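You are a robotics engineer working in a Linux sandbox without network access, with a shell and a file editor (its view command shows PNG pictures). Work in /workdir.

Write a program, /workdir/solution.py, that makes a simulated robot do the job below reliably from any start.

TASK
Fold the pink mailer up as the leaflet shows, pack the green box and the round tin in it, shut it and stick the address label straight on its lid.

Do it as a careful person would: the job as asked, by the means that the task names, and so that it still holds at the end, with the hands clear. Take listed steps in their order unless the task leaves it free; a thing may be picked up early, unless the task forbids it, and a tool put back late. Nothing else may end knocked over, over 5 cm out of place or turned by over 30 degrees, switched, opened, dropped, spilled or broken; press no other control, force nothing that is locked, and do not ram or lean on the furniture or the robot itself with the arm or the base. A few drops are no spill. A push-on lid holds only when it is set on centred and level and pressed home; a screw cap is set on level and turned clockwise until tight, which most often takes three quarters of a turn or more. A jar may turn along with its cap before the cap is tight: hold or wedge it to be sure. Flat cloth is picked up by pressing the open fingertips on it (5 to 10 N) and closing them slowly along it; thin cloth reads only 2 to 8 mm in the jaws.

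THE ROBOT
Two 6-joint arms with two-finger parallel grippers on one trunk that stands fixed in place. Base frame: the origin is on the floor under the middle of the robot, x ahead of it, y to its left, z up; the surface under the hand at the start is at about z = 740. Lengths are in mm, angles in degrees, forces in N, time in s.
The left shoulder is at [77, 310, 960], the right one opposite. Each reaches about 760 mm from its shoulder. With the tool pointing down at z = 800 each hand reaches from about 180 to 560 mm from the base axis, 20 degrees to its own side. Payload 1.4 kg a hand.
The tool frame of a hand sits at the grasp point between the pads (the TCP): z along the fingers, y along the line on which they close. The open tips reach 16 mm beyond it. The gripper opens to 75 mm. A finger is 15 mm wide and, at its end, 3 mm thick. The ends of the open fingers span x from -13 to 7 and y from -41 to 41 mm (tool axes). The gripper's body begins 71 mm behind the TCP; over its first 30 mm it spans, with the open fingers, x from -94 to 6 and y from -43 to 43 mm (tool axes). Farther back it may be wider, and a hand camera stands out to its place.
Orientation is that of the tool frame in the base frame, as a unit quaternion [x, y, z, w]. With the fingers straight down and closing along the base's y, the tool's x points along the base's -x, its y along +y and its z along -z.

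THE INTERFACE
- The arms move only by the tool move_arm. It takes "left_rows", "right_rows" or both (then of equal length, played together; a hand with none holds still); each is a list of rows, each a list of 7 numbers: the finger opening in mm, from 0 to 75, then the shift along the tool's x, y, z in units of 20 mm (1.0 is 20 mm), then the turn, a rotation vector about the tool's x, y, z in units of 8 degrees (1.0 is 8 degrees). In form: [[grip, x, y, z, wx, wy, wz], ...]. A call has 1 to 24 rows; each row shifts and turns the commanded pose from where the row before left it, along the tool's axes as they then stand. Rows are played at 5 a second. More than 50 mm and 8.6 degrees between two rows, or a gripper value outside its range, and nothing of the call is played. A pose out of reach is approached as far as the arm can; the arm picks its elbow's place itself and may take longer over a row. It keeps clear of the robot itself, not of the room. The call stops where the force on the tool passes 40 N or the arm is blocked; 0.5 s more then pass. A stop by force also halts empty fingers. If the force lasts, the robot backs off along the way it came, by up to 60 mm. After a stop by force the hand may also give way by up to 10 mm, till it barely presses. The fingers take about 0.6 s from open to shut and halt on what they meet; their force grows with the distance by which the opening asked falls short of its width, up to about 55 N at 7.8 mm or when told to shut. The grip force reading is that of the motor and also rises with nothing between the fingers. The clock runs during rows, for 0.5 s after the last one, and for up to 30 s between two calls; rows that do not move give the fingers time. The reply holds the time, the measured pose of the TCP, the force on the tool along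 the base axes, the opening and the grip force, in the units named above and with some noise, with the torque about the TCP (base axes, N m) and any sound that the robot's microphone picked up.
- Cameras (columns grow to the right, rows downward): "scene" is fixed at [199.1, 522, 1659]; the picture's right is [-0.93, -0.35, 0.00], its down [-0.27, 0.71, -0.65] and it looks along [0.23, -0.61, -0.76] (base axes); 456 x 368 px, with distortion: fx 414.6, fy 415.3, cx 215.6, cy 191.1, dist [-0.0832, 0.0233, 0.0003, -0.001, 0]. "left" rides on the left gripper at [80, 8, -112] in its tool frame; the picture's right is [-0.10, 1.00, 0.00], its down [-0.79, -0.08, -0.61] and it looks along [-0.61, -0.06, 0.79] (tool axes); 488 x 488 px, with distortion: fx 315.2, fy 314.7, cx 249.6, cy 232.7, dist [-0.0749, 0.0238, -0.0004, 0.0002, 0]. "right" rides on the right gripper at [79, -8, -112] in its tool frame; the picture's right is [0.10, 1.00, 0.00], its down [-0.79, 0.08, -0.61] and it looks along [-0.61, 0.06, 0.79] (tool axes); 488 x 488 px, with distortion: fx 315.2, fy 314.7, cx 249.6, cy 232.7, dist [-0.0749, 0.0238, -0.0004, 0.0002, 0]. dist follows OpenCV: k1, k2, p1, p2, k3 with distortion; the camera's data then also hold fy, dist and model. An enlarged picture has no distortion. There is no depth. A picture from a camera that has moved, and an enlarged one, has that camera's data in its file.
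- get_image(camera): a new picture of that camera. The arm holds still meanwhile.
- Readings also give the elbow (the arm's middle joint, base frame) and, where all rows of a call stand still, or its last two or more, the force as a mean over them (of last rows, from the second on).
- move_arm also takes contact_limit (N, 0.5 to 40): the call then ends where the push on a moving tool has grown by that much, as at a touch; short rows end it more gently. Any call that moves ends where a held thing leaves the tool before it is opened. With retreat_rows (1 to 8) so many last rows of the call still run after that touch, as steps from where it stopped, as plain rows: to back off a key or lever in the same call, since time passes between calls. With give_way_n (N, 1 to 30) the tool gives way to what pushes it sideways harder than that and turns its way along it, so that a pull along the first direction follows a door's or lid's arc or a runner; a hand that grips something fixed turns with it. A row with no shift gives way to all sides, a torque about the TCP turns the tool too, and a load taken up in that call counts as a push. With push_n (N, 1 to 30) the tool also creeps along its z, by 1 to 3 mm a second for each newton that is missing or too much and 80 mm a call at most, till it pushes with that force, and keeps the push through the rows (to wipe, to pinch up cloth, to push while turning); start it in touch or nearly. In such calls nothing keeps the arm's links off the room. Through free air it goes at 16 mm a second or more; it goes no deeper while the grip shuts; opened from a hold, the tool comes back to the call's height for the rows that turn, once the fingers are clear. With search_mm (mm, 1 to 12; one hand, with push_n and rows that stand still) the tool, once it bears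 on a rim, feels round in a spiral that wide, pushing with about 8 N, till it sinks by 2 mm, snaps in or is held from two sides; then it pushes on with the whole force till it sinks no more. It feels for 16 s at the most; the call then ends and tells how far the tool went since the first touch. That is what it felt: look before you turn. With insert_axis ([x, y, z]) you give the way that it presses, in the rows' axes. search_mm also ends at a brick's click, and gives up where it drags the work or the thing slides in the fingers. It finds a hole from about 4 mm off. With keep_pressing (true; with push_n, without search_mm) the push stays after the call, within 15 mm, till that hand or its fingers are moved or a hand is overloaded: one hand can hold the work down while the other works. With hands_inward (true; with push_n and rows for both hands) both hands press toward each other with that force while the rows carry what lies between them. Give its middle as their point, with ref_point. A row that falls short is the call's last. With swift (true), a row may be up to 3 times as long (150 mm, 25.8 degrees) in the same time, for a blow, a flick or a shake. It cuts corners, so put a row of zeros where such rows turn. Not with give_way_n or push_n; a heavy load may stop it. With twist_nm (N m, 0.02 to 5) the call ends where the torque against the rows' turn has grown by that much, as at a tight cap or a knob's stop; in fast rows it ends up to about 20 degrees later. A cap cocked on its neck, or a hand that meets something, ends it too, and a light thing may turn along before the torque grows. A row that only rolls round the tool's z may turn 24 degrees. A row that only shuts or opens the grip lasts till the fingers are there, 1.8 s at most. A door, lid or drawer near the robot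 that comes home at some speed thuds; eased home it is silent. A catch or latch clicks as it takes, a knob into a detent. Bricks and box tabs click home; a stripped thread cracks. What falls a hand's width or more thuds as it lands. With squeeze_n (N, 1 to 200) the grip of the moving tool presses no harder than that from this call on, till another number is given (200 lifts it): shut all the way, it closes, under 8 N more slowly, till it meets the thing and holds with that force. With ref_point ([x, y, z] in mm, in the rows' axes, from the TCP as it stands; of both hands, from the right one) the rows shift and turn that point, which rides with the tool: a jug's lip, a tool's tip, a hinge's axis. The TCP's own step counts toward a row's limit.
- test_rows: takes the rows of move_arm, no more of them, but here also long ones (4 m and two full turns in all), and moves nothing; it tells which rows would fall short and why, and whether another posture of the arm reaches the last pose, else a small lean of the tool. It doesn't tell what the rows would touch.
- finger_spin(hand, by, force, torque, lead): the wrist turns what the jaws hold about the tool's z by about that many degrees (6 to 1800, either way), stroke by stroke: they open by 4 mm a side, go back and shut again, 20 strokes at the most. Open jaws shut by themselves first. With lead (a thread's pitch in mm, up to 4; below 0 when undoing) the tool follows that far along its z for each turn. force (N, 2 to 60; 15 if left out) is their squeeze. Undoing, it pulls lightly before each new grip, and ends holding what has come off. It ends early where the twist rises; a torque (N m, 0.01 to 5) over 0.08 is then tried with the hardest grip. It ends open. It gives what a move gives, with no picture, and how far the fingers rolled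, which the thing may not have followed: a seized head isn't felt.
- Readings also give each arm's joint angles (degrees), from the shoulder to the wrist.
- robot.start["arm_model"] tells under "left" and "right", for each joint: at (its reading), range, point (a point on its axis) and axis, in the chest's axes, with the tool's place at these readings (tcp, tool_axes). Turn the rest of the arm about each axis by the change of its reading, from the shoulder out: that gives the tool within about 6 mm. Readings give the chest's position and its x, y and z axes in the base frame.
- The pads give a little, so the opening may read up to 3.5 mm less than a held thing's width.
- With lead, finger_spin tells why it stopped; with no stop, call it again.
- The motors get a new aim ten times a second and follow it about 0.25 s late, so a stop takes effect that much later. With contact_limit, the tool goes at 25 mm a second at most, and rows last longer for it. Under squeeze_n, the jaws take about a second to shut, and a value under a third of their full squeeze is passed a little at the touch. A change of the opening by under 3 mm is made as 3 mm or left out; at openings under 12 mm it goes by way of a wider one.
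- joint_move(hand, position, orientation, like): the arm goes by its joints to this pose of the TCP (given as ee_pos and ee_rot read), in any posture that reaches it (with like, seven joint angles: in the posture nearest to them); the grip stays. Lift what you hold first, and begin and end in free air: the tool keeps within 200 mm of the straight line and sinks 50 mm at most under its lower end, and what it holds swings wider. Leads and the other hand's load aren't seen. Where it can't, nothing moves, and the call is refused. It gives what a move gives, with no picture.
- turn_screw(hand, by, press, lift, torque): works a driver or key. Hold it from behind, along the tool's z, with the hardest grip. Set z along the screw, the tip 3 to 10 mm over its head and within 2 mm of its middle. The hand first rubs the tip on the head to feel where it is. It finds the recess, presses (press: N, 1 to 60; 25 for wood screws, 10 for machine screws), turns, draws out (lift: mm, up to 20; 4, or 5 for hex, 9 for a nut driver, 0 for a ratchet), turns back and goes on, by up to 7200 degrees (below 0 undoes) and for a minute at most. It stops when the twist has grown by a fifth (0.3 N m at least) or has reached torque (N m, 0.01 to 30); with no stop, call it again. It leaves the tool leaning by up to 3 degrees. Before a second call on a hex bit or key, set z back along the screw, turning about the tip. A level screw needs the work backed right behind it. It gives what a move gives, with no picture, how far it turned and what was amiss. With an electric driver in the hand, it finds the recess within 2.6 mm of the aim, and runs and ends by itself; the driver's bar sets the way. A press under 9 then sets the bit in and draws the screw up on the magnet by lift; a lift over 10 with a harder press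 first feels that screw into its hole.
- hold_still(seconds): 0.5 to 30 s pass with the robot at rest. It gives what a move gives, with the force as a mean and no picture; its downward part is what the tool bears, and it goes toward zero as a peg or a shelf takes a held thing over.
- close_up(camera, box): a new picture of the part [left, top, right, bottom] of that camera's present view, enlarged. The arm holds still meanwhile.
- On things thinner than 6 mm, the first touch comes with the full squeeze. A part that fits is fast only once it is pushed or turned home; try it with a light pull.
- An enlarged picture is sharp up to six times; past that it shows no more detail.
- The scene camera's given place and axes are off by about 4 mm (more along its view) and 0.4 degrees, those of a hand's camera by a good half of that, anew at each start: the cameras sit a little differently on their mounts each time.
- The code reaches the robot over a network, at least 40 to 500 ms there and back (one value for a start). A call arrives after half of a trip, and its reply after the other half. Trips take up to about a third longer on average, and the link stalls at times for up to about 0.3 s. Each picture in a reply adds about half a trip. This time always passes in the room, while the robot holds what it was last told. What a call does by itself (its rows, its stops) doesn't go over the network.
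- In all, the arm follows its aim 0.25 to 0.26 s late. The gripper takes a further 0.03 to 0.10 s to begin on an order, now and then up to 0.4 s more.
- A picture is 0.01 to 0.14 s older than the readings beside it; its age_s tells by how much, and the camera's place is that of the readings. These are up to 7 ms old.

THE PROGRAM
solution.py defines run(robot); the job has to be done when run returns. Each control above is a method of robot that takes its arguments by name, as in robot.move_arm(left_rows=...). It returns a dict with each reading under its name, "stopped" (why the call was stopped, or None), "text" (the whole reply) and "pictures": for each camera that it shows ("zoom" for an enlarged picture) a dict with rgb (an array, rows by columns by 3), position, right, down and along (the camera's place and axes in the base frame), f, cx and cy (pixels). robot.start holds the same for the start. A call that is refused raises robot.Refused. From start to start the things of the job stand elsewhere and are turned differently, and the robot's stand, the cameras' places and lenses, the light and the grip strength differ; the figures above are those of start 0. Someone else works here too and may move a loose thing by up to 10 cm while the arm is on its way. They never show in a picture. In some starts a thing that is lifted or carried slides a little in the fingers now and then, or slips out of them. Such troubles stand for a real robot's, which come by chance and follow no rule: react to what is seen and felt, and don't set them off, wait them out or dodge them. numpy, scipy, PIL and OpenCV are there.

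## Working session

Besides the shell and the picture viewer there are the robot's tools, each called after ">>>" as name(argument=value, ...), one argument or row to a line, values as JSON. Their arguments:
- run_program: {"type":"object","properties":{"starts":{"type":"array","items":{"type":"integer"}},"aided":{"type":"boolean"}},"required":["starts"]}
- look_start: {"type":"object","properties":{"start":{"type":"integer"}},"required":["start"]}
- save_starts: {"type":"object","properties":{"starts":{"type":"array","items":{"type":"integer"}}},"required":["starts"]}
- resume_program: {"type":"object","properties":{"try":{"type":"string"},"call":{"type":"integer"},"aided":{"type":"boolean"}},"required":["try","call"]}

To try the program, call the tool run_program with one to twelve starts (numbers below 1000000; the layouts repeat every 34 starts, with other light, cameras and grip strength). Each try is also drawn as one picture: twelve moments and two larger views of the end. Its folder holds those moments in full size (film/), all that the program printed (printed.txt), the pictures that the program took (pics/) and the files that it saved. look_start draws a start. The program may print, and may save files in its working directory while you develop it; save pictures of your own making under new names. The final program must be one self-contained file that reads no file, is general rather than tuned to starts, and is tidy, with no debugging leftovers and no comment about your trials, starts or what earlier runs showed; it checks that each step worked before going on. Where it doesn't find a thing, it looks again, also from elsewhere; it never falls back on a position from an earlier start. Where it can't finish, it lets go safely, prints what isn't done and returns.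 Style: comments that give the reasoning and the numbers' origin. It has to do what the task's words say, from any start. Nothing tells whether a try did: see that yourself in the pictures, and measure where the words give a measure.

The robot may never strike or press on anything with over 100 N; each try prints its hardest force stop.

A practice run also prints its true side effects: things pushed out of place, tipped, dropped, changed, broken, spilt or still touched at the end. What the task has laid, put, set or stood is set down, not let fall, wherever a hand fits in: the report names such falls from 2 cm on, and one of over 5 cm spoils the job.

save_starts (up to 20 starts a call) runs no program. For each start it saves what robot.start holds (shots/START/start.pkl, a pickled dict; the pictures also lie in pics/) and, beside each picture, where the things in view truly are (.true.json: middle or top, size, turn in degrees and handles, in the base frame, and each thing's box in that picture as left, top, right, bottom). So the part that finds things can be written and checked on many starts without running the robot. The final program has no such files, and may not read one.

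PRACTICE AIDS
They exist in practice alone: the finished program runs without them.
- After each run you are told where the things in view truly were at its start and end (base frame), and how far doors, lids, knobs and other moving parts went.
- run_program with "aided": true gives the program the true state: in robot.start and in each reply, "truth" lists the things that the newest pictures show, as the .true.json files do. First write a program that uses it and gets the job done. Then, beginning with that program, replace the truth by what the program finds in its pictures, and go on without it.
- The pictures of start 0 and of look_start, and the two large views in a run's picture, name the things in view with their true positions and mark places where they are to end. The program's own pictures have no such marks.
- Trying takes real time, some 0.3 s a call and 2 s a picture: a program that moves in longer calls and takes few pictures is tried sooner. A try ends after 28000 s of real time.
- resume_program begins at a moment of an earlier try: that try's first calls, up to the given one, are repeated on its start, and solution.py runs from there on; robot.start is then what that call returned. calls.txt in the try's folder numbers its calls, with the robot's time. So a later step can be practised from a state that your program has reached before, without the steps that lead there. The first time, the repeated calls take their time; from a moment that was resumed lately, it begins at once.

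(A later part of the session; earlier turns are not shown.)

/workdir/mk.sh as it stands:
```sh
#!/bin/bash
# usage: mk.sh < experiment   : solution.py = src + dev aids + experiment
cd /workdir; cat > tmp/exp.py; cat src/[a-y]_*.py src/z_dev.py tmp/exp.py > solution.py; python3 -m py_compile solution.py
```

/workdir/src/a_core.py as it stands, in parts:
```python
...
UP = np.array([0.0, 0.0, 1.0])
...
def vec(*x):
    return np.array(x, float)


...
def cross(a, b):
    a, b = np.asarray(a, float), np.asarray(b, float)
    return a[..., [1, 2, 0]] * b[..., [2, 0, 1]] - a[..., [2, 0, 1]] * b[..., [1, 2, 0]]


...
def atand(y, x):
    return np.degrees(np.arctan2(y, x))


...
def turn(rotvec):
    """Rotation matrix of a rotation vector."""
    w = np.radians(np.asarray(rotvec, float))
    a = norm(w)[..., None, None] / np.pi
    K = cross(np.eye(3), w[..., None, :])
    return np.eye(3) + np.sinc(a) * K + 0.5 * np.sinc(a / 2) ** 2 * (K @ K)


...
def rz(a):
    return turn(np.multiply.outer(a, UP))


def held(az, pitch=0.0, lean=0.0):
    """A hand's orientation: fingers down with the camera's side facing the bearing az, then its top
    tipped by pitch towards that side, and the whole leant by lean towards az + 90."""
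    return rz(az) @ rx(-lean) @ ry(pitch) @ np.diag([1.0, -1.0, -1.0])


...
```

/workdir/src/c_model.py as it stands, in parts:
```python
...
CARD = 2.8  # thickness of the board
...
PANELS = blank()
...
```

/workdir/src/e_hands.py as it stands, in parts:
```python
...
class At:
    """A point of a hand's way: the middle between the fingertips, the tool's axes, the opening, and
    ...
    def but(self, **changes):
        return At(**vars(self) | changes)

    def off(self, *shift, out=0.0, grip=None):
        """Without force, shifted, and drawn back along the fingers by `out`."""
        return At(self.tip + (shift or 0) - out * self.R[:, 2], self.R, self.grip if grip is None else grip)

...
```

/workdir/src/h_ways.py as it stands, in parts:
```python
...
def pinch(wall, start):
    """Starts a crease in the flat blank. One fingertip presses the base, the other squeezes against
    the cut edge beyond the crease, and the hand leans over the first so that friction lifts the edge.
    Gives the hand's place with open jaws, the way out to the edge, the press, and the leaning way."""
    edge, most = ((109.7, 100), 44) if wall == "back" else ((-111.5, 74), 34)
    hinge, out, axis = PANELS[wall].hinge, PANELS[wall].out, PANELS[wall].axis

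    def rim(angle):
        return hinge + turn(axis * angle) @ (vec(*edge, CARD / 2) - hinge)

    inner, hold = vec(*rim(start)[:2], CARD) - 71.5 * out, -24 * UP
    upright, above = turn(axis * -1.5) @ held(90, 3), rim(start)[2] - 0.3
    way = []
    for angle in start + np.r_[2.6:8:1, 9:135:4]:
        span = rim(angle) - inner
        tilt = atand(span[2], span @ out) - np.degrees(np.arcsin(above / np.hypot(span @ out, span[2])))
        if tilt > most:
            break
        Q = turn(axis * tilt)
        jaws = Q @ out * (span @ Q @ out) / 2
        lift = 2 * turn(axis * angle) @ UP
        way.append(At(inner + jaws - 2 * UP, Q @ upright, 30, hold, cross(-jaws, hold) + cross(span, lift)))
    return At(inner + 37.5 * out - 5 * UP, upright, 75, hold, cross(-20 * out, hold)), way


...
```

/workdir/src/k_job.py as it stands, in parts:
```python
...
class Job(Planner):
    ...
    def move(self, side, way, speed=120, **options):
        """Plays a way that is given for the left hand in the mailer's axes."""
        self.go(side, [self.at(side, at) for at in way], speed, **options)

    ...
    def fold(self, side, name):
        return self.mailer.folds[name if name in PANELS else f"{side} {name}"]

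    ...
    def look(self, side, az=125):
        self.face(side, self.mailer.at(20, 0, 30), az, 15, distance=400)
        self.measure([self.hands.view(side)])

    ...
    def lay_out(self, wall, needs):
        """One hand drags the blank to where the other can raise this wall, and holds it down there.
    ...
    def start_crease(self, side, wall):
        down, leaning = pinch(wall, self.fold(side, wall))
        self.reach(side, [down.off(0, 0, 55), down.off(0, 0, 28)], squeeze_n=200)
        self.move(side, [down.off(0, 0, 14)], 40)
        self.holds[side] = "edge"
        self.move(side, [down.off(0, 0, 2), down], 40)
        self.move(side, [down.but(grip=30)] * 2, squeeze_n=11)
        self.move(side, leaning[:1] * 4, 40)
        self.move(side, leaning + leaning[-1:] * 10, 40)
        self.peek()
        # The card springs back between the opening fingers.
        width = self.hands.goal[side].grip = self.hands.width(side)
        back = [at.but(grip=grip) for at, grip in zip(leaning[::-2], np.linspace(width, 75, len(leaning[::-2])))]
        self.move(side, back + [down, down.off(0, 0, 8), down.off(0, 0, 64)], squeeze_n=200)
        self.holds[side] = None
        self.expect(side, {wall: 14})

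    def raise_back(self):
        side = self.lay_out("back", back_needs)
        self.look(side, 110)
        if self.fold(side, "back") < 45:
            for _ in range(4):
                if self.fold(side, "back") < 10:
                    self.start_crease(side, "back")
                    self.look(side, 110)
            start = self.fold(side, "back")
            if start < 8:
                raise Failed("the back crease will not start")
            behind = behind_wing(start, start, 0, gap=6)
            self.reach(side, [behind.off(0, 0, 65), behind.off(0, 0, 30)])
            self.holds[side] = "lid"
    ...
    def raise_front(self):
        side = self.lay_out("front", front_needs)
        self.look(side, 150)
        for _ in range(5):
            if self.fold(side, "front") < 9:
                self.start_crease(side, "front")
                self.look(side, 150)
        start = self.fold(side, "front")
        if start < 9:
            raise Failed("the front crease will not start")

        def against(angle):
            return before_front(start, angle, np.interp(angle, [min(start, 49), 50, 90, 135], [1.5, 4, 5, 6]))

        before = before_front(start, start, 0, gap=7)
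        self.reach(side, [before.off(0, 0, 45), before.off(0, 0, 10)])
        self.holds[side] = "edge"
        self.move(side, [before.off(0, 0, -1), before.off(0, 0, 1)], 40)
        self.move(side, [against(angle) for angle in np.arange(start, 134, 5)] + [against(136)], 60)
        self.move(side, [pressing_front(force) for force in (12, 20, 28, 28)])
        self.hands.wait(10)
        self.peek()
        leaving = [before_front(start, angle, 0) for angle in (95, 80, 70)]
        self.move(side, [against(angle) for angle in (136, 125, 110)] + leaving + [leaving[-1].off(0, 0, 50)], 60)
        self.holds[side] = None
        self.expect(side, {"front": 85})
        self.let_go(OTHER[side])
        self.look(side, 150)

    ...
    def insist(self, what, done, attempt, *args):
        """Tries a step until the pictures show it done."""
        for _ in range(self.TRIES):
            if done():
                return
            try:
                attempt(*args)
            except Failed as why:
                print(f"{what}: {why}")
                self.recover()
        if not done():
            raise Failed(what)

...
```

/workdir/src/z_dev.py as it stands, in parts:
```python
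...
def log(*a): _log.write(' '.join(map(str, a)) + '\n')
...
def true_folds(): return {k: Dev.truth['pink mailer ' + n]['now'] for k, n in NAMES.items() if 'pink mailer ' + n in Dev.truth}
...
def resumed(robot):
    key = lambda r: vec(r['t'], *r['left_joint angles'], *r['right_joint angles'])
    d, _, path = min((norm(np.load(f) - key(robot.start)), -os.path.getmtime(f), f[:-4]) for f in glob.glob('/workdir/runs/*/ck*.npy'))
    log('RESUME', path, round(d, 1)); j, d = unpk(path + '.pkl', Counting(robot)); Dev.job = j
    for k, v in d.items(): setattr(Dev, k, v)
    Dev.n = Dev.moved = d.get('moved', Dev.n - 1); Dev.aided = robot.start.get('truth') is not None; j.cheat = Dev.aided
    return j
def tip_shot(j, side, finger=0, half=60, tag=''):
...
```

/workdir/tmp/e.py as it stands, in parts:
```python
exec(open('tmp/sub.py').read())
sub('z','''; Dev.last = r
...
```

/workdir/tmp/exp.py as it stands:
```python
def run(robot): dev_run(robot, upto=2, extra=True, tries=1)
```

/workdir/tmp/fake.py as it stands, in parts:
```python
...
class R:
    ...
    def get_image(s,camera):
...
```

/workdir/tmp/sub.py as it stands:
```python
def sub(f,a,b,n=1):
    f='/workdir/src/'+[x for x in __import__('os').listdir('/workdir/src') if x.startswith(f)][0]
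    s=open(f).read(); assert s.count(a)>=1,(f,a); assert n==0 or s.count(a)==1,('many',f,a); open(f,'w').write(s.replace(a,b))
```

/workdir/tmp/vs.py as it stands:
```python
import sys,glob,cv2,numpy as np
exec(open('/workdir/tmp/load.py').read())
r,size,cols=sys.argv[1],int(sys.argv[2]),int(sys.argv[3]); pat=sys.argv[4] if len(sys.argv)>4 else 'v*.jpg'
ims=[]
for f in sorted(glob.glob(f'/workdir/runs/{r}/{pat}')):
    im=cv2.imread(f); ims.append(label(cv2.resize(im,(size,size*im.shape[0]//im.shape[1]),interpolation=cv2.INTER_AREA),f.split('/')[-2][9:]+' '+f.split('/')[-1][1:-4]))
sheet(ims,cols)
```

```bash
cd /workdir; awk '/^def run\(robot\)/{f=1} f' runs/033_start5/solution.py | head -60; grep -n "def pinch" -A38 runs/033_start5/solution.py | head -70; cut -c1-220 runs/033_start5/log.txt | tail -32
```

```text
def run(robot):
    j=job(robot); h=j.hands
    a,b=j.hold_base('right',-20,-65,pitch=30)
    h.move(right=a[:1],left=[j.at((70,140,120),held(90,5),75)])
    h.move(right=a[1:]); h.move(right=b,speed=40)
    j.pinch('left','back',(41,79),(109.7,97),90,3,lean=44); expect(j,back=10); j.look(); keep(j,'s0')
    B0=j.mailer.folds['back']; s0=144*sind(B0)
    w=rear(j,B0,B0,s0,88,75,121,32,gap=7)
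    h.move(left=[At(w.tip+[0,0,60],w.R,75),At(w.tip+[0,0,12])]); h.move(left=[At(w.tip-[0,0,3]),At(w.tip-[0,0,1])],speed=40); j.note()
    h.move(left=[rear(j,B0,B0,s0-2,88,75,121,32,f=1.5)],speed=40); j.note(); keep(j,'s1')
    def P_(B):
        fl=22*min(B-B0,33)/33+0.16*max(B-B0-33,0)
        return rear(j,B,B+fl,np.interp(B,[B0,B0+5,30,55],[s0-2,s0+3,s0+5,32]),88,np.interp(B,[35,65],[75,45]),np.interp(B,[20,50],[121,100]),np.interp(B,[20,50],[32,45]),f=1.5)
    for lo,hi in ((B0+2,26),(28,47),(50,71)):
        h.move(left=[P_(B) for B in np.arange(lo,hi,4.)],speed=60); j.note()
    keep(j,'s2')
379:    def pinch(self, side, panel, inner, edge, az, pitch, lean=48, press=26, squeeze=11):
380-        """Starts a crease with one hand. One fingertip presses the base at `inner`, the other
381-        squeezes the panel's edge at `edge`, and the hand leans over the first fingertip, so that
382-        friction lifts the edge."""
383-        hinge, out = PANELS[panel][1:3]
384-        axis, inner = cross(out, UP), vec(*inner, CARD)
385-        start = self.mailer.folds[panel]
386-        if "top" in panel:
387-            start += self.mailer.folds[panel.replace("top", "inner")]
388-            hinge = hinge + 3.4 * out
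389-
390-        def rim(angle):
391-            return hinge + turn(axis * angle) @ (vec(*edge, CARD / 2) - hinge)
392-
393-        across = unit((rim(start) - inner) * [1, 1, 0])
394-        x = cross(UP, across)
395-        x *= np.sign(x @ [cosd(az), sind(az), 0])
396-        upright = turn(axis * -1.5) @ held(np.degrees(np.arctan2(x[1], x[0])), pitch)
397-        above = rim(start)[2] - 0.3  # how far up the outer finger the edge lies
398-        middle = inner + 37.5 * across
399-        hold = vec(0, 0, -press)
400-        self.hands.move(**{side: [self.at(middle + [0, 0, above + 25], upright, 75), self.at(middle + [0, 0, 8])]},
401-                        options=dict(squeeze_n=200))
402-        down = self.at(middle - [0, 0, 5], upright, 75, hold, cross(-25 * across, hold))
403-        self.hands.move(**{side: [self.at(middle - [0, 0, 7]), down]}, speed=40)
404-        self.hands.move(**{side: [At(down.tip, down.R, 45, down.push, down.twist)] * 4}, options=dict(squeeze_n=squeeze))
405-        way = []
406-        for angle in np.arange(start + 2, 135, 4.0):
407-            span = rim(angle) - inner
408-            flat = np.hypot(span @ out, span[2])
409-            tilt = np.degrees(np.arctan2(span[2], span @ out) - np.arcsin((above - 1.2) / flat))
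410-            if tilt > lean:
411-                break
412-            Q = turn(axis * tilt)
413-            middle = inner + Q @ across * (span @ (Q @ across)) / 2
414-            lift = 2 * turn(axis * angle) @ UP
415-            way.append(self.at(middle - [0, 0, 2], Q @ upright, 30, hold, cross(inner - middle, hold) + cross(span, lift)))
416-        for first in range(0, len(way), self.chunk):
417-            self.hands.move(**{side: way[first:first + self.chunk]}, speed=40)
--
566:def pinch(h, side, H, out, L, th0, lean, az, pitch=0, d=None, N=24, squeeze=14, show=True, hover=20):
567-    """H: hinge point (u,v); out: azimuth of flap"""
568-    o = vec(cosd(out), sind(out), 0); H = vec(*H, 1.4)
569-    d = 70 - L*cosd(th0) if d is None else d
570-    I = H - d*o + [0,0,1.4]; s = max(L*sind(th0) - 1.4, -2.5) + 1.4
571-    sg = np.sign(-o @ [cosd(az+90), sind(az+90), 0])
572-    def st(th, g, n, lift=1):
573-        E = H + L*(cosd(th)*o + sind(th)*UP); D = np.linalg.norm(E-I)
574-        phi = np.degrees(np.arctan2((E-I)[2], (E-I)@o) - np.arcsin(min(s/D,.98))); y = cosd(phi)*o + sind(phi)*UP
575-        mid = I + y*np.sqrt(max(D*D - s*s,1))/2
576-        return phi, P(*mid, O(az, pitch, sg*phi), g, [0,0,-n], cross(I-mid, [0,0,-n]) + lift*cross(E-I, 2*(cosd(th)*UP - sind(th)*o)))
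577-    R = O(az, pitch, -sg*1.5); m = I + 37.5*o
578-    h.move(**{side: [P(*m[:2], L*sind(th0)+hover, R, 75), P(*m[:2], 10)]}, options=dict(squeeze_n=200))
579-    h.move(**{side: [P(*m[:2], 2), P(*m[:2], 2, f=[0,0,-N], t=cross(-25*o, [0,0,-N]))]}, speed=40)
580-    g = h.goal[side]
581-    h.move(**{side: [At(g.tip, g.R, 0, g.push, g.twist)]*5}, options=dict(squeeze_n=squeeze))
582-    way = []
583-    for th in np.arange(th0+2, 135, 4.):
584-        phi, at = st(th, 0, N)
585-        if phi > lean: break
586-        way.append(at)
587-    log('   to theta', th-4)
588-    h.move(**{side: way}, speed=40)
589-    if show: peek(h)
590-    g = way[-1]
591-    h.move(**{side: [At(g.tip, g.R, 75, g.push, g.twist)]*2 + [At(g.tip + [0,0,3], g.R), P(*m[:2], 65, R)]}, options=dict(squeeze_n=200))
592-
593-NAMES = {'front':'front wall','back':'back wall','lid':'lid','tuck':'tuck flap'}
594-for _s in SIDES:
595-    for _a,_b in (('front ear','front ear'),('back ear','back ear'),('outer','outer wall'),('top','wall top'),('inner','inner wall'),('wing','lid wing')): NAMES[f'{_s} {_a}'] = f'{_s} {_b}'
#3 5.3 R at [-18.6 -63.6  61.8] d [1.4 1.4 1.8] r [-0.  -0.6  0.2] F [-0.3  1.3  1.9] w 75.0 g 0.0 
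#3 5.3 L at [ 71.  140.5 120.8] d [1.  0.5 0.8] r [-0.  -0.2  0.2] F [ 1.8 -0.8  0.4] w 75.0 g 0.1 
#4 6.3 R at [-16.9 -64.   14.2] d [3.1 1.  2.2] r [ 0.  -0.6  0.1] F [2.9 2.2 0.3] w 75.0 g 0.1 
#5 9.2 R at [-24.2 -64.3   0.6] d [-4.2  0.7  2.6] r [-0.5  1.   0.1] F [ 0.4 -0.4 25. ] w 74.9 g 0.0 
#6 11.0 L at [79.6 88.4 14.9] d [ 2.3 -0.1  4.1] r [-0.4 -0.3 -0.2] F [-5.2  4.8  1.6] w 75.0 g 0.0 
#7 14.2 L at [77.  87.6 -3.3] d [-0.3 -0.9 -1.1] r [-0.1  0.2 -0.4] F [ 2.2 -1.4 24.3] w 75.0 g 0.0 
#8 20.4 L at [75.1 87.1 -3.3] d [-2.2 -1.4 -1.1] r [-0.3  0.6 -0.2] F [ 0.6  0.6 25.1] w 69.5 g 14.2 
#9 24.4 L at [61.1 86.6 15.4] d [-2.8 -0.7 -7.4] r [ 0.3  1.1 -1.2] F [ 4.2 -1.8 21. ] w 57.3 g 5.9 
#10   >> M[337.0, -79.0, 741.0] 2.0 tilt 0 Lbe=21 B=42
#11 29.6 L at [65.3 91.9 55.6] d [ 1.3  4.6 -4.4] r [ 0.8 -0.3 -0.1] F [-1.5  1.5 -2.1] w 74.8 g 0.0 
#12   >> M[337.0, -79.0, 741.0] 3.0 tilt 0 Lbe=9 Lw=-1 B=15
SAVED s0 call 12
#13 31.8 L at [160.6 122.2  17.9] d [-0.7  1.2  3.4] r [ 0.2 -0.4  0.2] F [ 2.2 -1.1  1.5] w 74.8 g 0.1 
#14 33.0 L at [161.3 122.    4.4] d [0.  1.  2.9] r [ 0.3 -0.3  0.3] F [-1.6  1.   1.6] w 74.8 g 0.1 
#15   >> M[337.0, -79.0, 741.0] 3.0 tilt 0 Lw=-1 Lbe=9 B=15 lid=-1
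#16 34.0 L at [154.3 120.1   6. ] d [-0.1 -0.9  1.3] r [-0.1  0.2 -0.1] F [ 9.2 -2.3  0.6] w 74.9 g 0.7 
#17   >> M[337.0, -79.0, 741.0] 3.0 tilt 0 Lw=-1 Lbe=9 B=15 lid=-1
SAVED s1 call 17
#18 35.5 L at [144.6 119.3  30.4] d [ 3.8  1.8 -0.7] r [ 0.5 -0.3  0.2] F [10.4 -2.4 -2.4] w 75.0 g 0.5 
#19   >> M[337.0, -79.0, 741.0] 3.0 tilt 0 Lw=2 Lbe=9 B=23 lid=2
#20 38.1 L at [108.3 113.5  79.9] d [ 8.2  9.3 -3.3] r [ 1.7 -0.5  1.7] F [-0.7  4.   0.4] w 66.6 g 1.7 
#21   >> M[337.0, -79.0, 741.0] 3.0 tilt 0 Lw=11 Lbe=9 B=42 lid=9
#22 40.3 L at [ 42.3 104.8 106. ] d [ 0.3  4.8 -4.4] r [1.4 0.4 0.8] F [4.8 1.3 0. ] w 45.2 g 0.6 
#23   >> M[337.0, -79.0, 741.0] 3.0 tilt 0 Lw=9 Lbe=9 B=78 lid=8
SAVED s2 call 23
```

```bash
cd /workdir; cat > tmp/e85.py <<'E'
def pinch2(wall, angles, edge, bias=-1.5, press=24, pitch=3, above=1.1, bearing=0):
    hinge, out, axis = PANELS[wall].hinge, PANELS[wall].out, PANELS[wall].axis
    def rim(angle): return hinge + turn(axis * angle) @ (vec(*edge, CARD / 2) - hinge)
    across = rz(bearing) @ out
    inner, hold = vec(*rim(0)[:2], CARD) - 71.5 * across, -press * UP
    upright = turn(axis * bias) @ held(90 + bearing, pitch)
    way = []
    for angle in angles:
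        span = rim(angle) - inner
        tilt = atand(span[2], span @ out) - np.degrees(np.arcsin(above / np.hypot(span @ out, span[2])))
        Q = turn(axis * tilt)
        jaws = Q @ across * (span @ Q @ across) / 2
        lift = 2 * turn(axis * angle) @ UP
        way.append(At(inner + jaws - 2 * UP, Q @ upright, 30, hold, cross(-jaws, hold) + cross(span, lift)))
    return At(inner + 37.5 * across - 5 * UP, upright, 75, hold, cross(-20 * across, hold)), way
def run(robot):
    j = resumed(robot); side = j.lay_out('back', back_needs); j.look(side, 110)
    global log
    def state():
        r = j.hands.reply; j.hands.robot.get_image(camera='scene'); f = true_folds()
        return f"[w{r[side+'_width']} g{r[side+'_grip_force']} B{f['back']:.1f} e{f[side+' back ear']:.1f}]"
    out = open('out.txt', 'w', buffering=1)
    first = True
    for name, chunks, sq, kw in (
        ('step4', [[2], [6], [10]], 11, {}),
        ('cont4', [[2, 2, 2], [2, 6, 10]], 11, {}),
        ('fine', [[2.6], [3.6, 4.6], [5.6, 6.6], [7.6, 9]], 11, {}),
        ('step4', [[2], [6], [10]], 11, {}),
        ('sq20', [[2], [6, 10]], 20, {}),
        ('sq7', [[2], [6, 10]], 7, {}),
        ('bear15', [[2], [6, 10]], 11, dict(bearing=14.7, edge=(109.7, 97))),
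        ('pitch10', [[2], [6, 10]], 11, dict(pitch=10)),
        ('pitch-4', [[2], [6, 10]], 11, dict(pitch=-4)),
        ('press12', [[2], [6, 10]], 11, dict(press=12)),
        ):
        kw = dict(edge=(109.7, 100)) | kw
        down, way = pinch2('back', sum(chunks, []), **kw)
        (j.reach if first else j.move)(side, [down.off(0, 0, 35), down.off(0, 0, 20)], squeeze_n=200); first = False
        j.move(side, [down.off(0, 0, 14)], 40); j.move(side, [down.off(0, 0, 2), down], 40)
        j.move(side, [down.but(grip=30)] * 2, squeeze_n=sq); s = state(); k = 0
        for c in chunks:
            j.move(side, way[k:k + len(c)], 40); k += len(c); s += f' {c[-1]}:' + state()
        out.write(f'{name} {s}\n')
        j.move(side, [way[0].but(grip=75), down, down.off(0, 0, 8)], squeeze_n=200)
E
./mk.sh < tmp/e85.py
```

```text
(no output)
```

>>> resume_program(
  try="080_start48",
  call=56,
  aided=true,
)

```text
start 48: the program ran to its end; ended at 255 s after 119 calls; force stops 0; side effects: mo mailer is still touched; mo mailer front is still touched; picture: runs/085_start48/film.png
truly, at the start (base frame, mm): pink mailer middle [321.0, -39.0, 741.0], turned -86.0 degrees; green box middle [361.0, 203.0, 749.0], turned -12.0 degrees; pink mailer inside top [325.0, -39.0, 743.0], turned -86.0 degrees; round tin middle [466.0, 218.0, 748.0], turned 32.0 degrees; address label middle [453.0, -302.0, 815.0], turned -99.0 degrees; pink mailer left inner wall middle [307.0, 142.0, 741.0], turned to 0.0 degrees (shut 90.0, open 0.0); pink mailer left wall top middle [309.0, 110.0, 741.0], turned to 0.0 degrees (shut 90.0, open 0.0); pink mailer left outer wall middle [312.0, 78.0, 741.0], turned to -0.0 degrees (shut 90.0, open 0.0); pink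 mailer left back ear middle [394.0, 75.0, 741.0], turned to 0.0 degrees (shut 90.0, open 0.0); pink mailer front wall middle [238.0, -45.0, 741.0], turned to 0.0 degrees (shut 90.0, open 0.0); pink mailer right front ear middle [248.0, -154.0, 741.0], turned to -0.0 degrees (shut 90.0, open 0.0); pink mailer left front ear middle [231.0, 63.0, 741.0], turned to -0.0 degrees (shut 90.0, open 0.0); pink mailer left lid wing middle [478.0, 71.0, 741.0], turned to 0.0 degrees (shut 90.0, open 0.0); pink mailer right outer wall middle [330.0, -156.0, 741.0], turned to -0.0 degrees (shut 90.0, open 0.0); pink mailer right wall top middle [332.0, -189.0, 741.0], turned to 0.0 degrees (shut 90.0, open 0.0); earth block middle [480.0, 358.0, 760.0], turned -90.0 degrees
truly, at the end (base frame, mm): pink mailer middle [339.0, -44.0, 741.0], turned -88.0 degrees; green box middle [361.0, 203.0, 749.0], turned -12.0 degrees; pink mailer inside top [343.0, -44.0, 743.0], turned -88.0 degrees; address label middle [453.0, -302.0, 815.0], turned -99.0 degrees; pink mailer left back ear middle [417.0, 67.0, 742.0], turned to 1.4 degrees (shut 90.0, open 0.0); pink mailer right outer wall middle [342.0, -162.0, 742.0], turned to 0.1 degrees (shut 90.0, open 0.0); pink mailer right front ear middle [261.0, -155.0, 742.0], turned to 0.0 degrees (shut 90.0, open 0.0); pink mailer right wall top middle [343.0, -194.0, 742.0], turned to -0.0 degrees (shut 90.0, open 0.0); pink mailer left outer wall middle [335.0, 73.0, 741.0], turned to -0.0 degrees (shut 90.0, open 0.0); pink mailer left wall top middle [334.0, 106.0, 742.0], turned to 0.5 degrees (shut 90.0, open 0.0); pink mailer left lid wing middle [501.0, 59.0, 742.0], turned to 0.0 degrees (shut 90.0, open 0.0); pink mailer front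 wall middle [256.0, -47.0, 741.0], turned to 0.0 degrees (shut 90.0, open 0.0); pink mailer back wall middle [422.0, -41.0, 742.0], turned to 0.1 degrees (shut 90.0, open 0.0); pink mailer right inner wall middle [344.0, -226.0, 742.0], turned to -0.0 degrees (shut 90.0, open 0.0); pink mailer left inner wall middle [333.0, 137.0, 742.0], turned to -0.0 degrees (shut 90.0, open 0.0); pink mailer right back ear middle [424.0, -150.0, 742.0], turned to 0.1 degrees (shut 90.0, open 0.0)
truly, parts that move: pink mailer left inner wall turns from 90 (shut) to 0 (open) degrees: 0 at the start, 0 to 0 on the way, -0 at the end; pink mailer left wall top turns from 90 (shut) to 0 (open) degrees: 0 at the start, 0 to 0.5 on the way, 0.5 at the end; pink mailer left outer wall turns from 90 (shut) to 0 (open) degrees: -0 at the start, -0 to -0 on the way, -0 at the end; pink mailer left back ear turns from 90 (shut) to 0 (open) degrees: 0 at the start, 0 to 8.2 on the way, 1.4 at the end; pink mailer front wall turns from 90 (shut) to 0 (open) degrees: 0 at the start, 0 to 0 on the way, 0 at the end; pink mailer right front ear turns from 90 (shut) to 0 (open) degrees: -0 at the start, -0 to -0 on the way, 0 at the end; pink mailer left front ear turns from 90 (shut) to 0 (open) degrees: -0 at the start, -0 to -0 on the way, 0 at the end; pink mailer left lid wing turns from 90 (shut) to 0 (open) degrees: 0 at the start, 0 to 0 on the way, 0 at the end
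```

```bash
cd /workdir; cat $(ls -dt runs/*/ | head -1)/out.txt
```

```text
step4 [w69.2 g10.5 B0.0 e0.0] 2:[w69.2 g10.3 B0.0 e0.0] 6:[w69.2 g8.9 B3.8 e2.5] 10:[w69.2 g8.4 B6.4 e4.6]
cont4 [w70.3 g7.8 B0.1 e0.6] 2:[w70.3 g7.5 B0.2 e0.6] 10:[w69.2 g11.5 B7.5 e5.2]
fine [w71.8 g15.6 B0.1 e0.6] 2.6:[w71.1 g12.1 B0.9 e0.6] 4.6:[w71.1 g11.9 B2.9 e0.7] 6.6:[w71.1 g11.3 B4.4 e1.4] 9:[w71.1 g10.3 B7.0 e2.8]
step4 [w70.3 g8.1 B0.0 e0.7] 2:[w70.3 g8.7 B0.0 e0.5] 6:[w69.9 g7.4 B3.9 e2.1] 10:[w69.5 g11.6 B7.9 e5.4]
sq20 [w71.1 g16.2 B0.2 e0.5] 2:[w71.1 g17.6 B0.4 e0.5] 10:[w70.7 g16.5 B8.0 e3.5]
sq7 [w72.6 g5.6 B0.2 e0.9] 2:[w71.4 g7.0 B0.2 e0.9] 10:[w71.1 g5.7 B7.3 e5.3]
bear15 [w74.1 g12.2 B0.0 e0.3] 2:[w74.1 g11.7 B0.0 e0.8] 10:[w73.7 g9.8 B5.1 e8.2]
pitch10 [w70.7 g17.5 B0.0 e1.3] 2:[w69.2 g13.5 B0.0 e1.3] 10:[w68.8 g10.2 B7.6 e1.6]
pitch-4 [w73.3 g11.0 B0.0 e0.0] 2:[w73.3 g9.8 B0.0 e0.0] 10:[w73.0 g8.6 B6.7 e4.0]
press12 [w73.7 g9.5 B0.0 e0.2] 2:[w73.7 g9.8 B0.2 e0.2] 10:[w73.3 g7.8 B7.8 e4.3]
```

```bash
cd /workdir; python3 - <<'E'
s=open('tmp/e85.py').read()
a=s.index("        ('step4'"); b=s.index("        ):")
s=s[:a]+"""        ('long', [[2.6]*4, [2.6,3.6,4.6,5.6,6.6,7.6,9]+[9]*17], 11, {}),
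        ('on', [[2.6]*4, [2.6,3.6,4.6,5.6,6.6,7.6,9], [13], [17], [21], [25], [29], [33], [37],[41],[45],[49],[53],[57]], 11, {}),
"""+s[b:]
s=s.replace("s += f' {c[-1]}:' + state()","s += f' {c[-1]}:' + state(); (c[-1] in (9,13,17,21,29,41) and name=='on') and tip_shot(j, side, 1, 45)")
open('tmp/e86.py','w').write(s)
E
./mk.sh < tmp/e86.py
```

```text
(no output)
```

>>> resume_program(
  try="080_start48",
  call=56,
  aided=true,
)

```text
start 48: the program ran to its end; ended at 136 s after 62 calls; force stops 0; side effects: mo mailer is still touched; mo mailer front is still touched; picture: runs/086_start48/film.png
truly, at the start (base frame, mm): pink mailer middle [321.0, -39.0, 741.0], turned -86.0 degrees; green box middle [361.0, 203.0, 749.0], turned -12.0 degrees; pink mailer inside top [325.0, -39.0, 743.0], turned -86.0 degrees; round tin middle [466.0, 218.0, 748.0], turned 32.0 degrees; address label middle [453.0, -302.0, 815.0], turned -99.0 degrees; pink mailer left inner wall middle [307.0, 142.0, 741.0], turned to 0.0 degrees (shut 90.0, open 0.0); pink mailer left wall top middle [309.0, 110.0, 741.0], turned to 0.0 degrees (shut 90.0, open 0.0); pink mailer left outer wall middle [312.0, 78.0, 741.0], turned to -0.0 degrees (shut 90.0, open 0.0); pink mailer left back ear middle [394.0, 75.0, 741.0], turned to 0.0 degrees (shut 90.0, open 0.0); pink mailer front wall middle [238.0, -45.0, 741.0], turned to 0.0 degrees (shut 90.0, open 0.0); pink mailer right front ear middle [248.0, -154.0, 741.0], turned to -0.0 degrees (shut 90.0, open 0.0); pink mailer left front ear middle [231.0, 63.0, 741.0], turned to -0.0 degrees (shut 90.0, open 0.0); pink mailer left lid wing middle [478.0, 71.0, 741.0], turned to 0.0 degrees (shut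 90.0, open 0.0); pink mailer right outer wall middle [330.0, -156.0, 741.0], turned to -0.0 degrees (shut 90.0, open 0.0); pink mailer right wall top middle [332.0, -189.0, 741.0], turned to 0.0 degrees (shut 90.0, open 0.0); earth block middle [480.0, 358.0, 760.0], turned -90.0 degrees
truly, at the end (base frame, mm): pink mailer middle [335.0, -44.0, 741.0], turned -87.0 degrees; green box middle [361.0, 203.0, 749.0], turned -12.0 degrees; pink mailer inside top [339.0, -44.0, 743.0], turned -87.0 degrees; address label middle [453.0, -302.0, 815.0], turned -99.0 degrees; pink mailer left back ear middle [411.0, 68.0, 742.0], turned to 0.2 degrees (shut 90.0, open 0.0); pink mailer right outer wall middle [340.0, -161.0, 742.0], turned to 0.1 degrees (shut 90.0, open 0.0); pink mailer right front ear middle [258.0, -156.0, 742.0], turned to 0.0 degrees (shut 90.0, open 0.0); pink mailer right wall top middle [342.0, -194.0, 742.0], turned to -0.0 degrees (shut 90.0, open 0.0); pink mailer left outer wall middle [330.0, 73.0, 741.0], turned to -0.0 degrees (shut 90.0, open 0.0); pink mailer left lid wing middle [495.0, 62.0, 742.0], turned to 0.1 degrees (shut 90.0, open 0.0); pink mailer left wall top middle [328.0, 106.0, 742.0], turned to 0.4 degrees (shut 90.0, open 0.0); pink mailer front wall middle [252.0, -48.0, 741.0], turned to 0.0 degrees (shut 90.0, open 0.0); pink mailer back wall middle [418.0, -40.0, 742.0], turned to 0.2 degrees (shut 90.0, open 0.0); pink mailer right inner wall middle [343.0, -225.0, 742.0], turned to -0.0 degrees (shut 90.0, open 0.0); pink mailer right back ear middle [422.0, -149.0, 742.0], turned to 0.0 degrees (shut 90.0, open 0.0); pink mailer left inner wall middle [327.0, 137.0, 742.0], turned to -0.0 degrees (shut 90.0,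 open 0.0)
truly, parts that move: pink mailer left inner wall turns from 90 (shut) to 0 (open) degrees: 0 at the start, 0 to 0 on the way, -0 at the end; pink mailer left wall top turns from 90 (shut) to 0 (open) degrees: 0 at the start, 0 to 0.4 on the way, 0.4 at the end; pink mailer left outer wall turns from 90 (shut) to 0 (open) degrees: -0 at the start, -0 to -0 on the way, -0 at the end; pink mailer left back ear turns from 90 (shut) to 0 (open) degrees: 0 at the start, 0 to 11.6 on the way, 0.2 at the end; pink mailer front wall turns from 90 (shut) to 0 (open) degrees: 0 at the start, 0 to 0 on the way, 0 at the end; pink mailer right front ear turns from 90 (shut) to 0 (open) degrees: -0 at the start, -0 to -0 on the way, 0 at the end; pink mailer left front ear turns from 90 (shut) to 0 (open) degrees: -0 at the start, -0 to -0 on the way, 0 at the end; pink mailer left lid wing turns from 90 (shut) to 0 (open) degrees: 0 at the start, 0 to 0.1 on the way, 0.1 at the end
```

```bash
cd /workdir; d=$(ls -dt runs/*/ | head -1); cat $d/out.txt; tail -42 $d/log.txt | grep -v ">>" | cut -c1-10,40-170; python3 tmp/vs.py '086*' 400 3
```

```text
long [w71.1 g12.4 B0.0 e0.1] 2.6:[w71.1 g11.9 B0.7 e0.1] 9:[w70.7 g10.3 B6.3 e3.5]
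on [w71.4 g11.5 B0.0 e0.7] 2.6:[w71.4 g11.2 B0.5 e0.9] 9:[w71.1 g10.2 B6.1 e4.5] 13:[w71.1 g9.2 B9.0 e7.6] 17:[w70.7 g6.7 B12.1 e11.6] 21:[w56.2 g0.0 B0.2 e0.2] 25:[w30.4 g0.0 B0.2 e0.2] 29:[w30.4 g0.0 B0.2 e0.2] 33:[w30.4 g0.0 B0.2 e0.2] 37:[w30.0 g0.0 B0.2 e0.2] 41:[w30.0 g0.0 B0.2 e0.2] 45:[w30.0 g0.0 B0.2 e0.2] 49:[w30.0 g0.1 B0.2 e0.2] 53:[w29.6 g0.0 B0.2 e0.2] 57:[w29.6 g0.1 B0.2 e0.2]
   PLAN [345.5  15. ] cost 57 () 0.3s
#57 65.7 t00.2   66.4] d [ 0.1 -0.7 -0.8] r [ 0.   0.1 -0.1] F [ 0.2 -1.6 -2.4] 
#58 67.0 l -67.6  18.2] d [-0.6 -1.6 -1. ] r [-0.1 -0.  -0.1] F [-1.4 -1.1  2.7] 
#59 68.7 l -68.    5. ] d [-1.7 -2.  -0.1] r [-0.7  0.2 -0.1] F [2.2 0.1 6.2] 
#60 69.8 _ -69.    4.8] d [-0.4 -3.  -0.4] r [-0.9  0.1 -0.5] F [-4.7  0.9  7.1] 
#61 70.9 l9   5. ] d [-1.4  0.4 -0.1] r [-0.3 -0.   0.2] F [-4.6  1.4  7.1] 
#62 73.2 _ -70.1   0.7] d [-8.4 -4.1 -2.5] r [-1.2  1.2  0.1] F [-1.3 -0.5 24.8] 
#63 75.1 t.3 236.5] d [ 0.3 -2.6  0.3] r [ 0.  -0.1 -0.3] F [-4.8  4.4 -3.2] 
#66 LOOK lt 0  | moved [-8.1  4.5  2.7] | err [ 8.1 -4.5 -2.7] {} 0.0s
#67 77.7 t.4  31. ] d [ 0.7  0.4 -1.8] r [-0.1  0.2  0.3] F [-0.7 -0.3  2.1] 
#68 78.5 _L1 at [ 74.3 102.   17.7] d [-1.4  2.  -0.1] r [ 0.   0.2 -0. ] F [-5.4  4.9  1.3] 
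#69 79.4 _L1 at [77.4 99.7 12.5] d [ 1.7 -0.3  0.7] r [-0.2 -0.1 -0. ] F [0.4 0.3 0.7] 
#70 82.5 _L12 at [ 73.4 100.1   0.1] d [-2.3  0.1  2.3] r [-0.4  0.8 -0. ] F [ 0.7  1.  25.6] 
#71 88.4 _L2 at [ 71.8 100.   -0.3] d [-3.9  0.   1.9] r [-0.4  1.  -0. ] F [ 1.4 -1.6 26.2] w 71.1 
#73 90.2 _L4 at [ 73.1 100.3   0.7] d [-0.8  0.3 -0.1] r [-0.2  0.2  0.1] F [-0.4  0.4 21.7] w 71.1 
#75 95.9 _L24 at [ 72.1 100.4   4. ] d [-1.6  0.4  0. ] r [-0.5  0.7  0. ] F [ 1.6 -0.9 23.7] w 70.7 
#77 99.3 _L12 at [ 76.2 100.9   6.7] d [0.5 0.9 0.9] r [0.1 0.2 0.1] F [ 4.3 -3.8 -2. ] 
#78 100.6  L3 at [ 75.7 101.1  18.3] d [-0.   1.1  0.5] r [0.1 0.2 0.1] F [ 2.8 -2.2 -0.9] 
#79 101.5  L1 at [ 75.1 101.7  12.2] d [-0.6  1.7  0.4] r [0.1 0.2 0.1] F [ 0.3 -0.8  0.9] 
#80 104.6  L12 at [ 72.1 102.9  -0.6] d [-3.6  2.9  1.6] r [0.3 1.  0.1] F [ 2.6 -2.1 26.5] 
#81 110.5  L2 at [ 72.6 102.4  -0.3] d [-3.1  2.4  1.9] r [0.2 0.9 0.2] F [ 0.9 -1.9 26.1] w 71.4 
#83 112.2  L4 at [ 73.3 101.9   0.7] d [-0.6  1.9 -0.1] r [ 0.3  0.3 -0. ] F [ 1.2 -0.4 22.9] w 71.4 
#85 114.5  L7 at [ 72.6 101.7   4.1] d [-1.   1.7  0.2] r [-0.3  0.6  0.2] F [ 1.4 -1.6 24.1] w 71.1 
#89 116.2  L1 at [ 71.8 102.2   5.5] d [-1.5  2.2 -0.3] r [-0.3  1.   0.2] F [ 2.6 -0.9 24.4] w 71.1 
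#92 117.7  L1 at [ 70.6 102.3   7.6] d [-2.3  2.3 -0.1] r [-0.3  1.   0.2] F [ 2.  -1.7 24. ] w 70.7 
#95 119.7  L1 at [ 65.1 103.7   8.1] d [-7.2  3.7 -1.5] r [0.1 1.4 0.4] F [ 0.4 -2.2 22.5] w 56.2 
#98 121.3  L1 at [ 52.6 103.9   5.4] d [-18.9   3.9  -6. ] r [0.7 3.5 0.2] F [-4.5  2.6 23.4] w 30.4 
#100 122.5e L1 at [ 52.5 104.4   6.6] d [-18.2   4.4  -6.5] r [0.4 3.7 0.2] F [-2.8 -1.  24. ] w 30.4 
#103 123.9e L1 at [ 51.6 103.6   7.5] d [-18.1   3.6  -7.2] r [ 0.2  3.9 -0. ] F [-2.1 -2.1 22.4] w 30.4 
#105 125.1e L1 at [ 51.4 104.    8.4] d [-17.2   4.   -8. ] r [ 0.3  3.5 -0.2] F [-1.9 -2.3 22.9] w 30.0 
#107 126.3e L1 at [ 50.7 103.7   9.4] d [-16.7   3.7  -8.5] r [ 0.3  3.6 -0.4] F [-2.1 -1.8 22.6] w 30.0 
#110 127.7e L1 at [ 50.2 104.1  10. ] d [-15.9   4.1  -9.3] r [ 0.7  3.7 -0.4] F [-3.2 -0.6 23.5] w 30.0 
#112 128.8e L1 at [ 48.4 105.    9.9] d [-16.3   5.  -10.8] r [ 0.9  3.7 -0.5] F [-3.3 -2.  22.8] w 30.0 
#114 130.1e L1 at [ 48.5 104.5  11.3] d [-14.7   4.5 -10.6] r [ 0.7  3.4 -0.5] F [-2.5 -0.7 23.1] w 29.6 
#116 131.2e L1 at [ 47.1 105.8  10.7] d [-14.6   5.8 -12.4] r [ 1.1  3.5 -0.6] F [-3.3 -0.7 24.3] w 29.6 
#118 135.8e L18 at [81.  99.8  8. ] d [ 5.3 -0.2  2.2] r [-0.1 -0.5  0.3] F [ 4.6 -4.4 -3.2] 
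```

View /workdir/tmp/a.png

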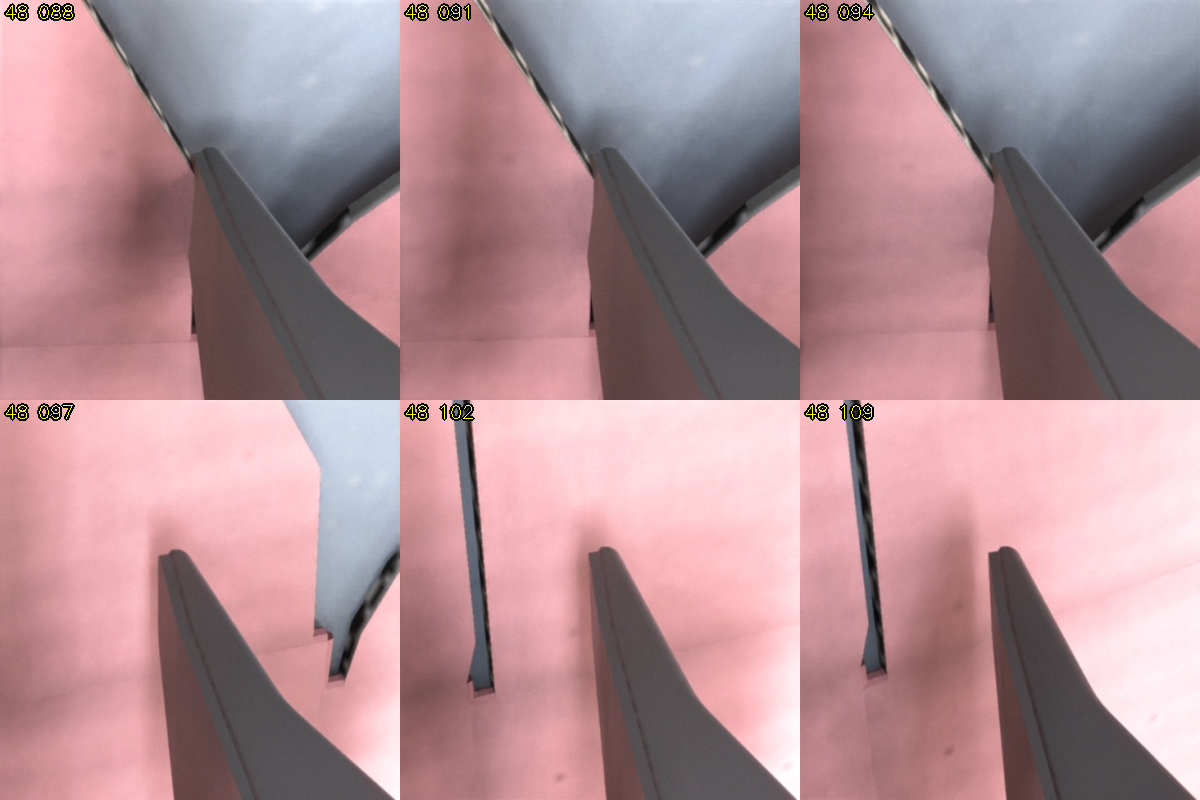

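```bash
cd /workdir; python3 - <<'E'
exec(open('tmp/sub.py').read())
sub('h','for angle in start + np.r_[2.6:8:1, 9:135:4]:','for angle in np.arange(start + 2.6, 135, 3):')
sub('h','-24 * UP','-27 * UP')
sub('k','''        self.move(side, [down.but(grip=30)] * 2, squeeze_n=11)
        self.move(side, leaning[:1] * 4, 40)
        self.move(side, leaning + leaning[-1:] * 10, 40)
''','''        self.move(side, [down.but(grip=30)] * 2, squeeze_n=18)
        self.move(side, leaning + leaning[-1:] * 10, 40)
''')
sub('k','''            for _ in range(4):
                if self.fold(side, "back") < 10:''','''            for _ in range(self.TRIES):
                if self.fold(side, "back") < 10:''')
sub('k','''        for _ in range(5):
            if self.fold(side, "front") < 9:''','''        for _ in range(self.TRIES):
            if self.fold(side, "front") < 9:''')
E
echo "def run(robot): dev_run(robot, upto=2, extra=True, tries=1)" | ./mk.sh
cat > tmp/lg.sh <<'E'
#!/bin/bash
# usage: lg.sh [pattern [from]] : compact log of the newest run (or the runs matching pattern)
cd /workdir; ds=${1:+$(ls -d runs/$1/)}; ds=${ds:-$(ls -dt runs/*/ | head -1)}
for d in $ds; do echo "== $d"; awk -v p="${2:-.}" '$0~p{f=1} f' $d/log.txt | grep -v "travel/travel\|PLAN" | sed -E 's/^(#[0-9]+) [0-9.]+ [a-z_]+\//\1 /; s/  +/ /g; s/\[ /[/g; s/ \]/]/g' | cut -c1-${W:-170}; done
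E
chmod +x tmp/lg.sh
```

```text
(no output)
```

>>> resume_program(
  try="080_start48",
  call=56,
  aided=true,
)

```text
start 48: the program ran to its end; ended at 113 s after 30 calls; force stops 0; side effects: none; picture: runs/087_start48/film.png
truly, at the start (base frame, mm): pink mailer middle [321.0, -39.0, 741.0], turned -86.0 degrees; green box middle [361.0, 203.0, 749.0], turned -12.0 degrees; pink mailer inside top [325.0, -39.0, 743.0], turned -86.0 degrees; round tin middle [466.0, 218.0, 748.0], turned 32.0 degrees; address label middle [453.0, -302.0, 815.0], turned -99.0 degrees; pink mailer left inner wall middle [307.0, 142.0, 741.0], turned to 0.0 degrees (shut 90.0, open 0.0); pink mailer left wall top middle [309.0, 110.0, 741.0], turned to 0.0 degrees (shut 90.0, open 0.0); pink mailer left outer wall middle [312.0, 78.0, 741.0], turned to -0.0 degrees (shut 90.0, open 0.0); pink mailer left back ear middle [394.0, 75.0, 741.0], turned to 0.0 degrees (shut 90.0, open 0.0); pink mailer front wall middle [238.0, -45.0, 741.0], turned to 0.0 degrees (shut 90.0, open 0.0); pink mailer right front ear middle [248.0, -154.0, 741.0], turned to -0.0 degrees (shut 90.0, open 0.0); pink mailer left front ear middle [231.0, 63.0, 741.0], turned to -0.0 degrees (shut 90.0, open 0.0); pink mailer left lid wing middle [478.0, 71.0, 741.0], turned to 0.0 degrees (shut 90.0, open 0.0); pink mailer right outer wall middle [330.0, -156.0, 741.0], turned to -0.0 degrees (shut 90.0, open 0.0); pink mailer right wall top middle [332.0, -189.0, 741.0], turned to 0.0 degrees (shut 90.0, open 0.0); earth block middle [480.0, 358.0, 760.0], turned -90.0 degrees
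truly, at the end (base frame, mm): pink mailer middle [337.0, -43.0, 741.0], turned -88.0 degrees; green box middle [361.0, 203.0, 749.0], turned -12.0 degrees; pink mailer inside top [341.0, -43.0, 743.0], turned -88.0 degrees; round tin middle [466.0, 218.0, 748.0], turned 32.0 degrees; address label middle [453.0, -302.0, 815.0], turned -99.0 degrees; pink mailer right inner wall middle [344.0, -225.0, 742.0], turned to 0.0 degrees (shut 90.0, open 0.0); pink mailer right wall top middle [343.0, -193.0, 742.0], turned to 0.0 degrees (shut 90.0, open 0.0); pink mailer right front ear middle [259.0, -155.0, 742.0], turned to 0.0 degrees (shut 90.0, open 0.0); pink mailer right outer wall middle [341.0, -161.0, 742.0], turned to 0.0 degrees (shut 90.0, open 0.0); pink mailer left front ear middle [251.0, 62.0, 742.0], turned to 0.0 degrees (shut 90.0, open 0.0); label feeder middle [496.0, -309.0, 777.0], turned -99.0 degrees; pink mailer left outer wall middle [333.0, 74.0, 742.0], turned to 0.0 degrees (shut 90.0, open 0.0); pink mailer left wall top middle [331.0, 106.0, 742.0], turned to 0.4 degrees (shut 90.0, open 0.0); pink mailer right back ear middle [423.0, -149.0, 742.0], turned to 0.0 degrees (shut 90.0, open 0.0); pink mailer left inner wall middle [330.0, 138.0, 742.0], turned to -0.0 degrees (shut 90.0, open 0.0); pink mailer front wall middle [254.0, -47.0, 742.0], turned to 0.0 degrees (shut 90.0, open 0.0)
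truly, parts that move: pink mailer left inner wall turns from 90 (shut) to 0 (open) degrees: 0 at the start, 0 to 0 on the way, -0 at the end; pink mailer left wall top turns from 90 (shut) to 0 (open) degrees: 0 at the start, 0 to 0.4 on the way, 0.4 at the end; pink mailer left outer wall turns from 90 (shut) to 0 (open) degrees: -0 at the start, -0 to -0 on the way, 0 at the end; pink mailer left back ear turns from 90 (shut) to 0 (open) degrees: 0 at the start, 0 to 0.2 on the way, 0.2 at the end; pink mailer front wall turns from 90 (shut) to 0 (open) degrees: 0 at the start, 0 to 0 on the way, 0 at the end; pink mailer right front ear turns from 90 (shut) to 0 (open) degrees: -0 at the start, -0 to -0 on the way, 0 at the end; pink mailer left front ear turns from 90 (shut) to 0 (open) degrees: -0 at the start, -0 to -0 on the way, 0 at the end; pink mailer left lid wing turns from 90 (shut) to 0 (open) degrees: 0 at the start, 0 to 0 on the way, -0 at the end
raising the back wall: the back crease will not start
FAILED raising the back wall
```

```bash
cd /workdir; tmp/lg.sh "" start_crease
```

```text
== runs/087_start48/
#68 start_crease L2 at [74.2 100.8 26.] d [-1.5 0.8 0.2] r [-0.1 -0.1 -0.1] F [-1.7 1.4 1.1] 
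#69 start_crease L2 at [75.6 102.1 11.7] d [-0.1 2.1 -0.1] r [0.2 0.2 0.1] F [-4.2 1.9 2.7] 
#70 start_crease L13 at [71.2 102.7 -1.7] d [-4.5 2.7 0.5] r [0.3 1.1 -0.] F [1.4 -1.5 29.1] 
#71 start_crease L2 at [70.1 102.2 -1.8] d [-5.6 2.2 0.4] r [0.2 1.2 -0.] F [2.3 -0.4 28.1] w 71.8 
#73 start_crease L29 at [44.8 105.1 9.3] d [-17. 5.1 -13.7] r [1. 4.3 -0.6] F [-3.3 -1.5 25.7] w 29.6 
#74 >> [335.8 -48. 2.1] tilt 0 
#76 start_crease L25 at [77.6 100. 63.2] d [1.9 -0. 1.4] r [-0.3 -0.2 -0.] F [0.5 0.3 -1.7] 
#80 LOOK l true [335.8 -48. 2.1] tilt 0 | moved [0. 0. -1.] | err [0. 0. 1.] {'B': 14} 0.0s
 PRINT raising the back wall: the back crease will not start
#81 let_go R15 at [-25.6 -122.5 79.6] d [0.5 1.4 1.9] r [-0. -0.5 -0.1] F [-0.1 1.1 -1.9] 
#86 LOOK l true [336.8 -47. 2.1] tilt 0 | moved [1. 1. 0.] | err [-1. -1. 0.] {} 0.0s
===== FAILED raising the back wall
 PRINT FAILED raising the back wall
```

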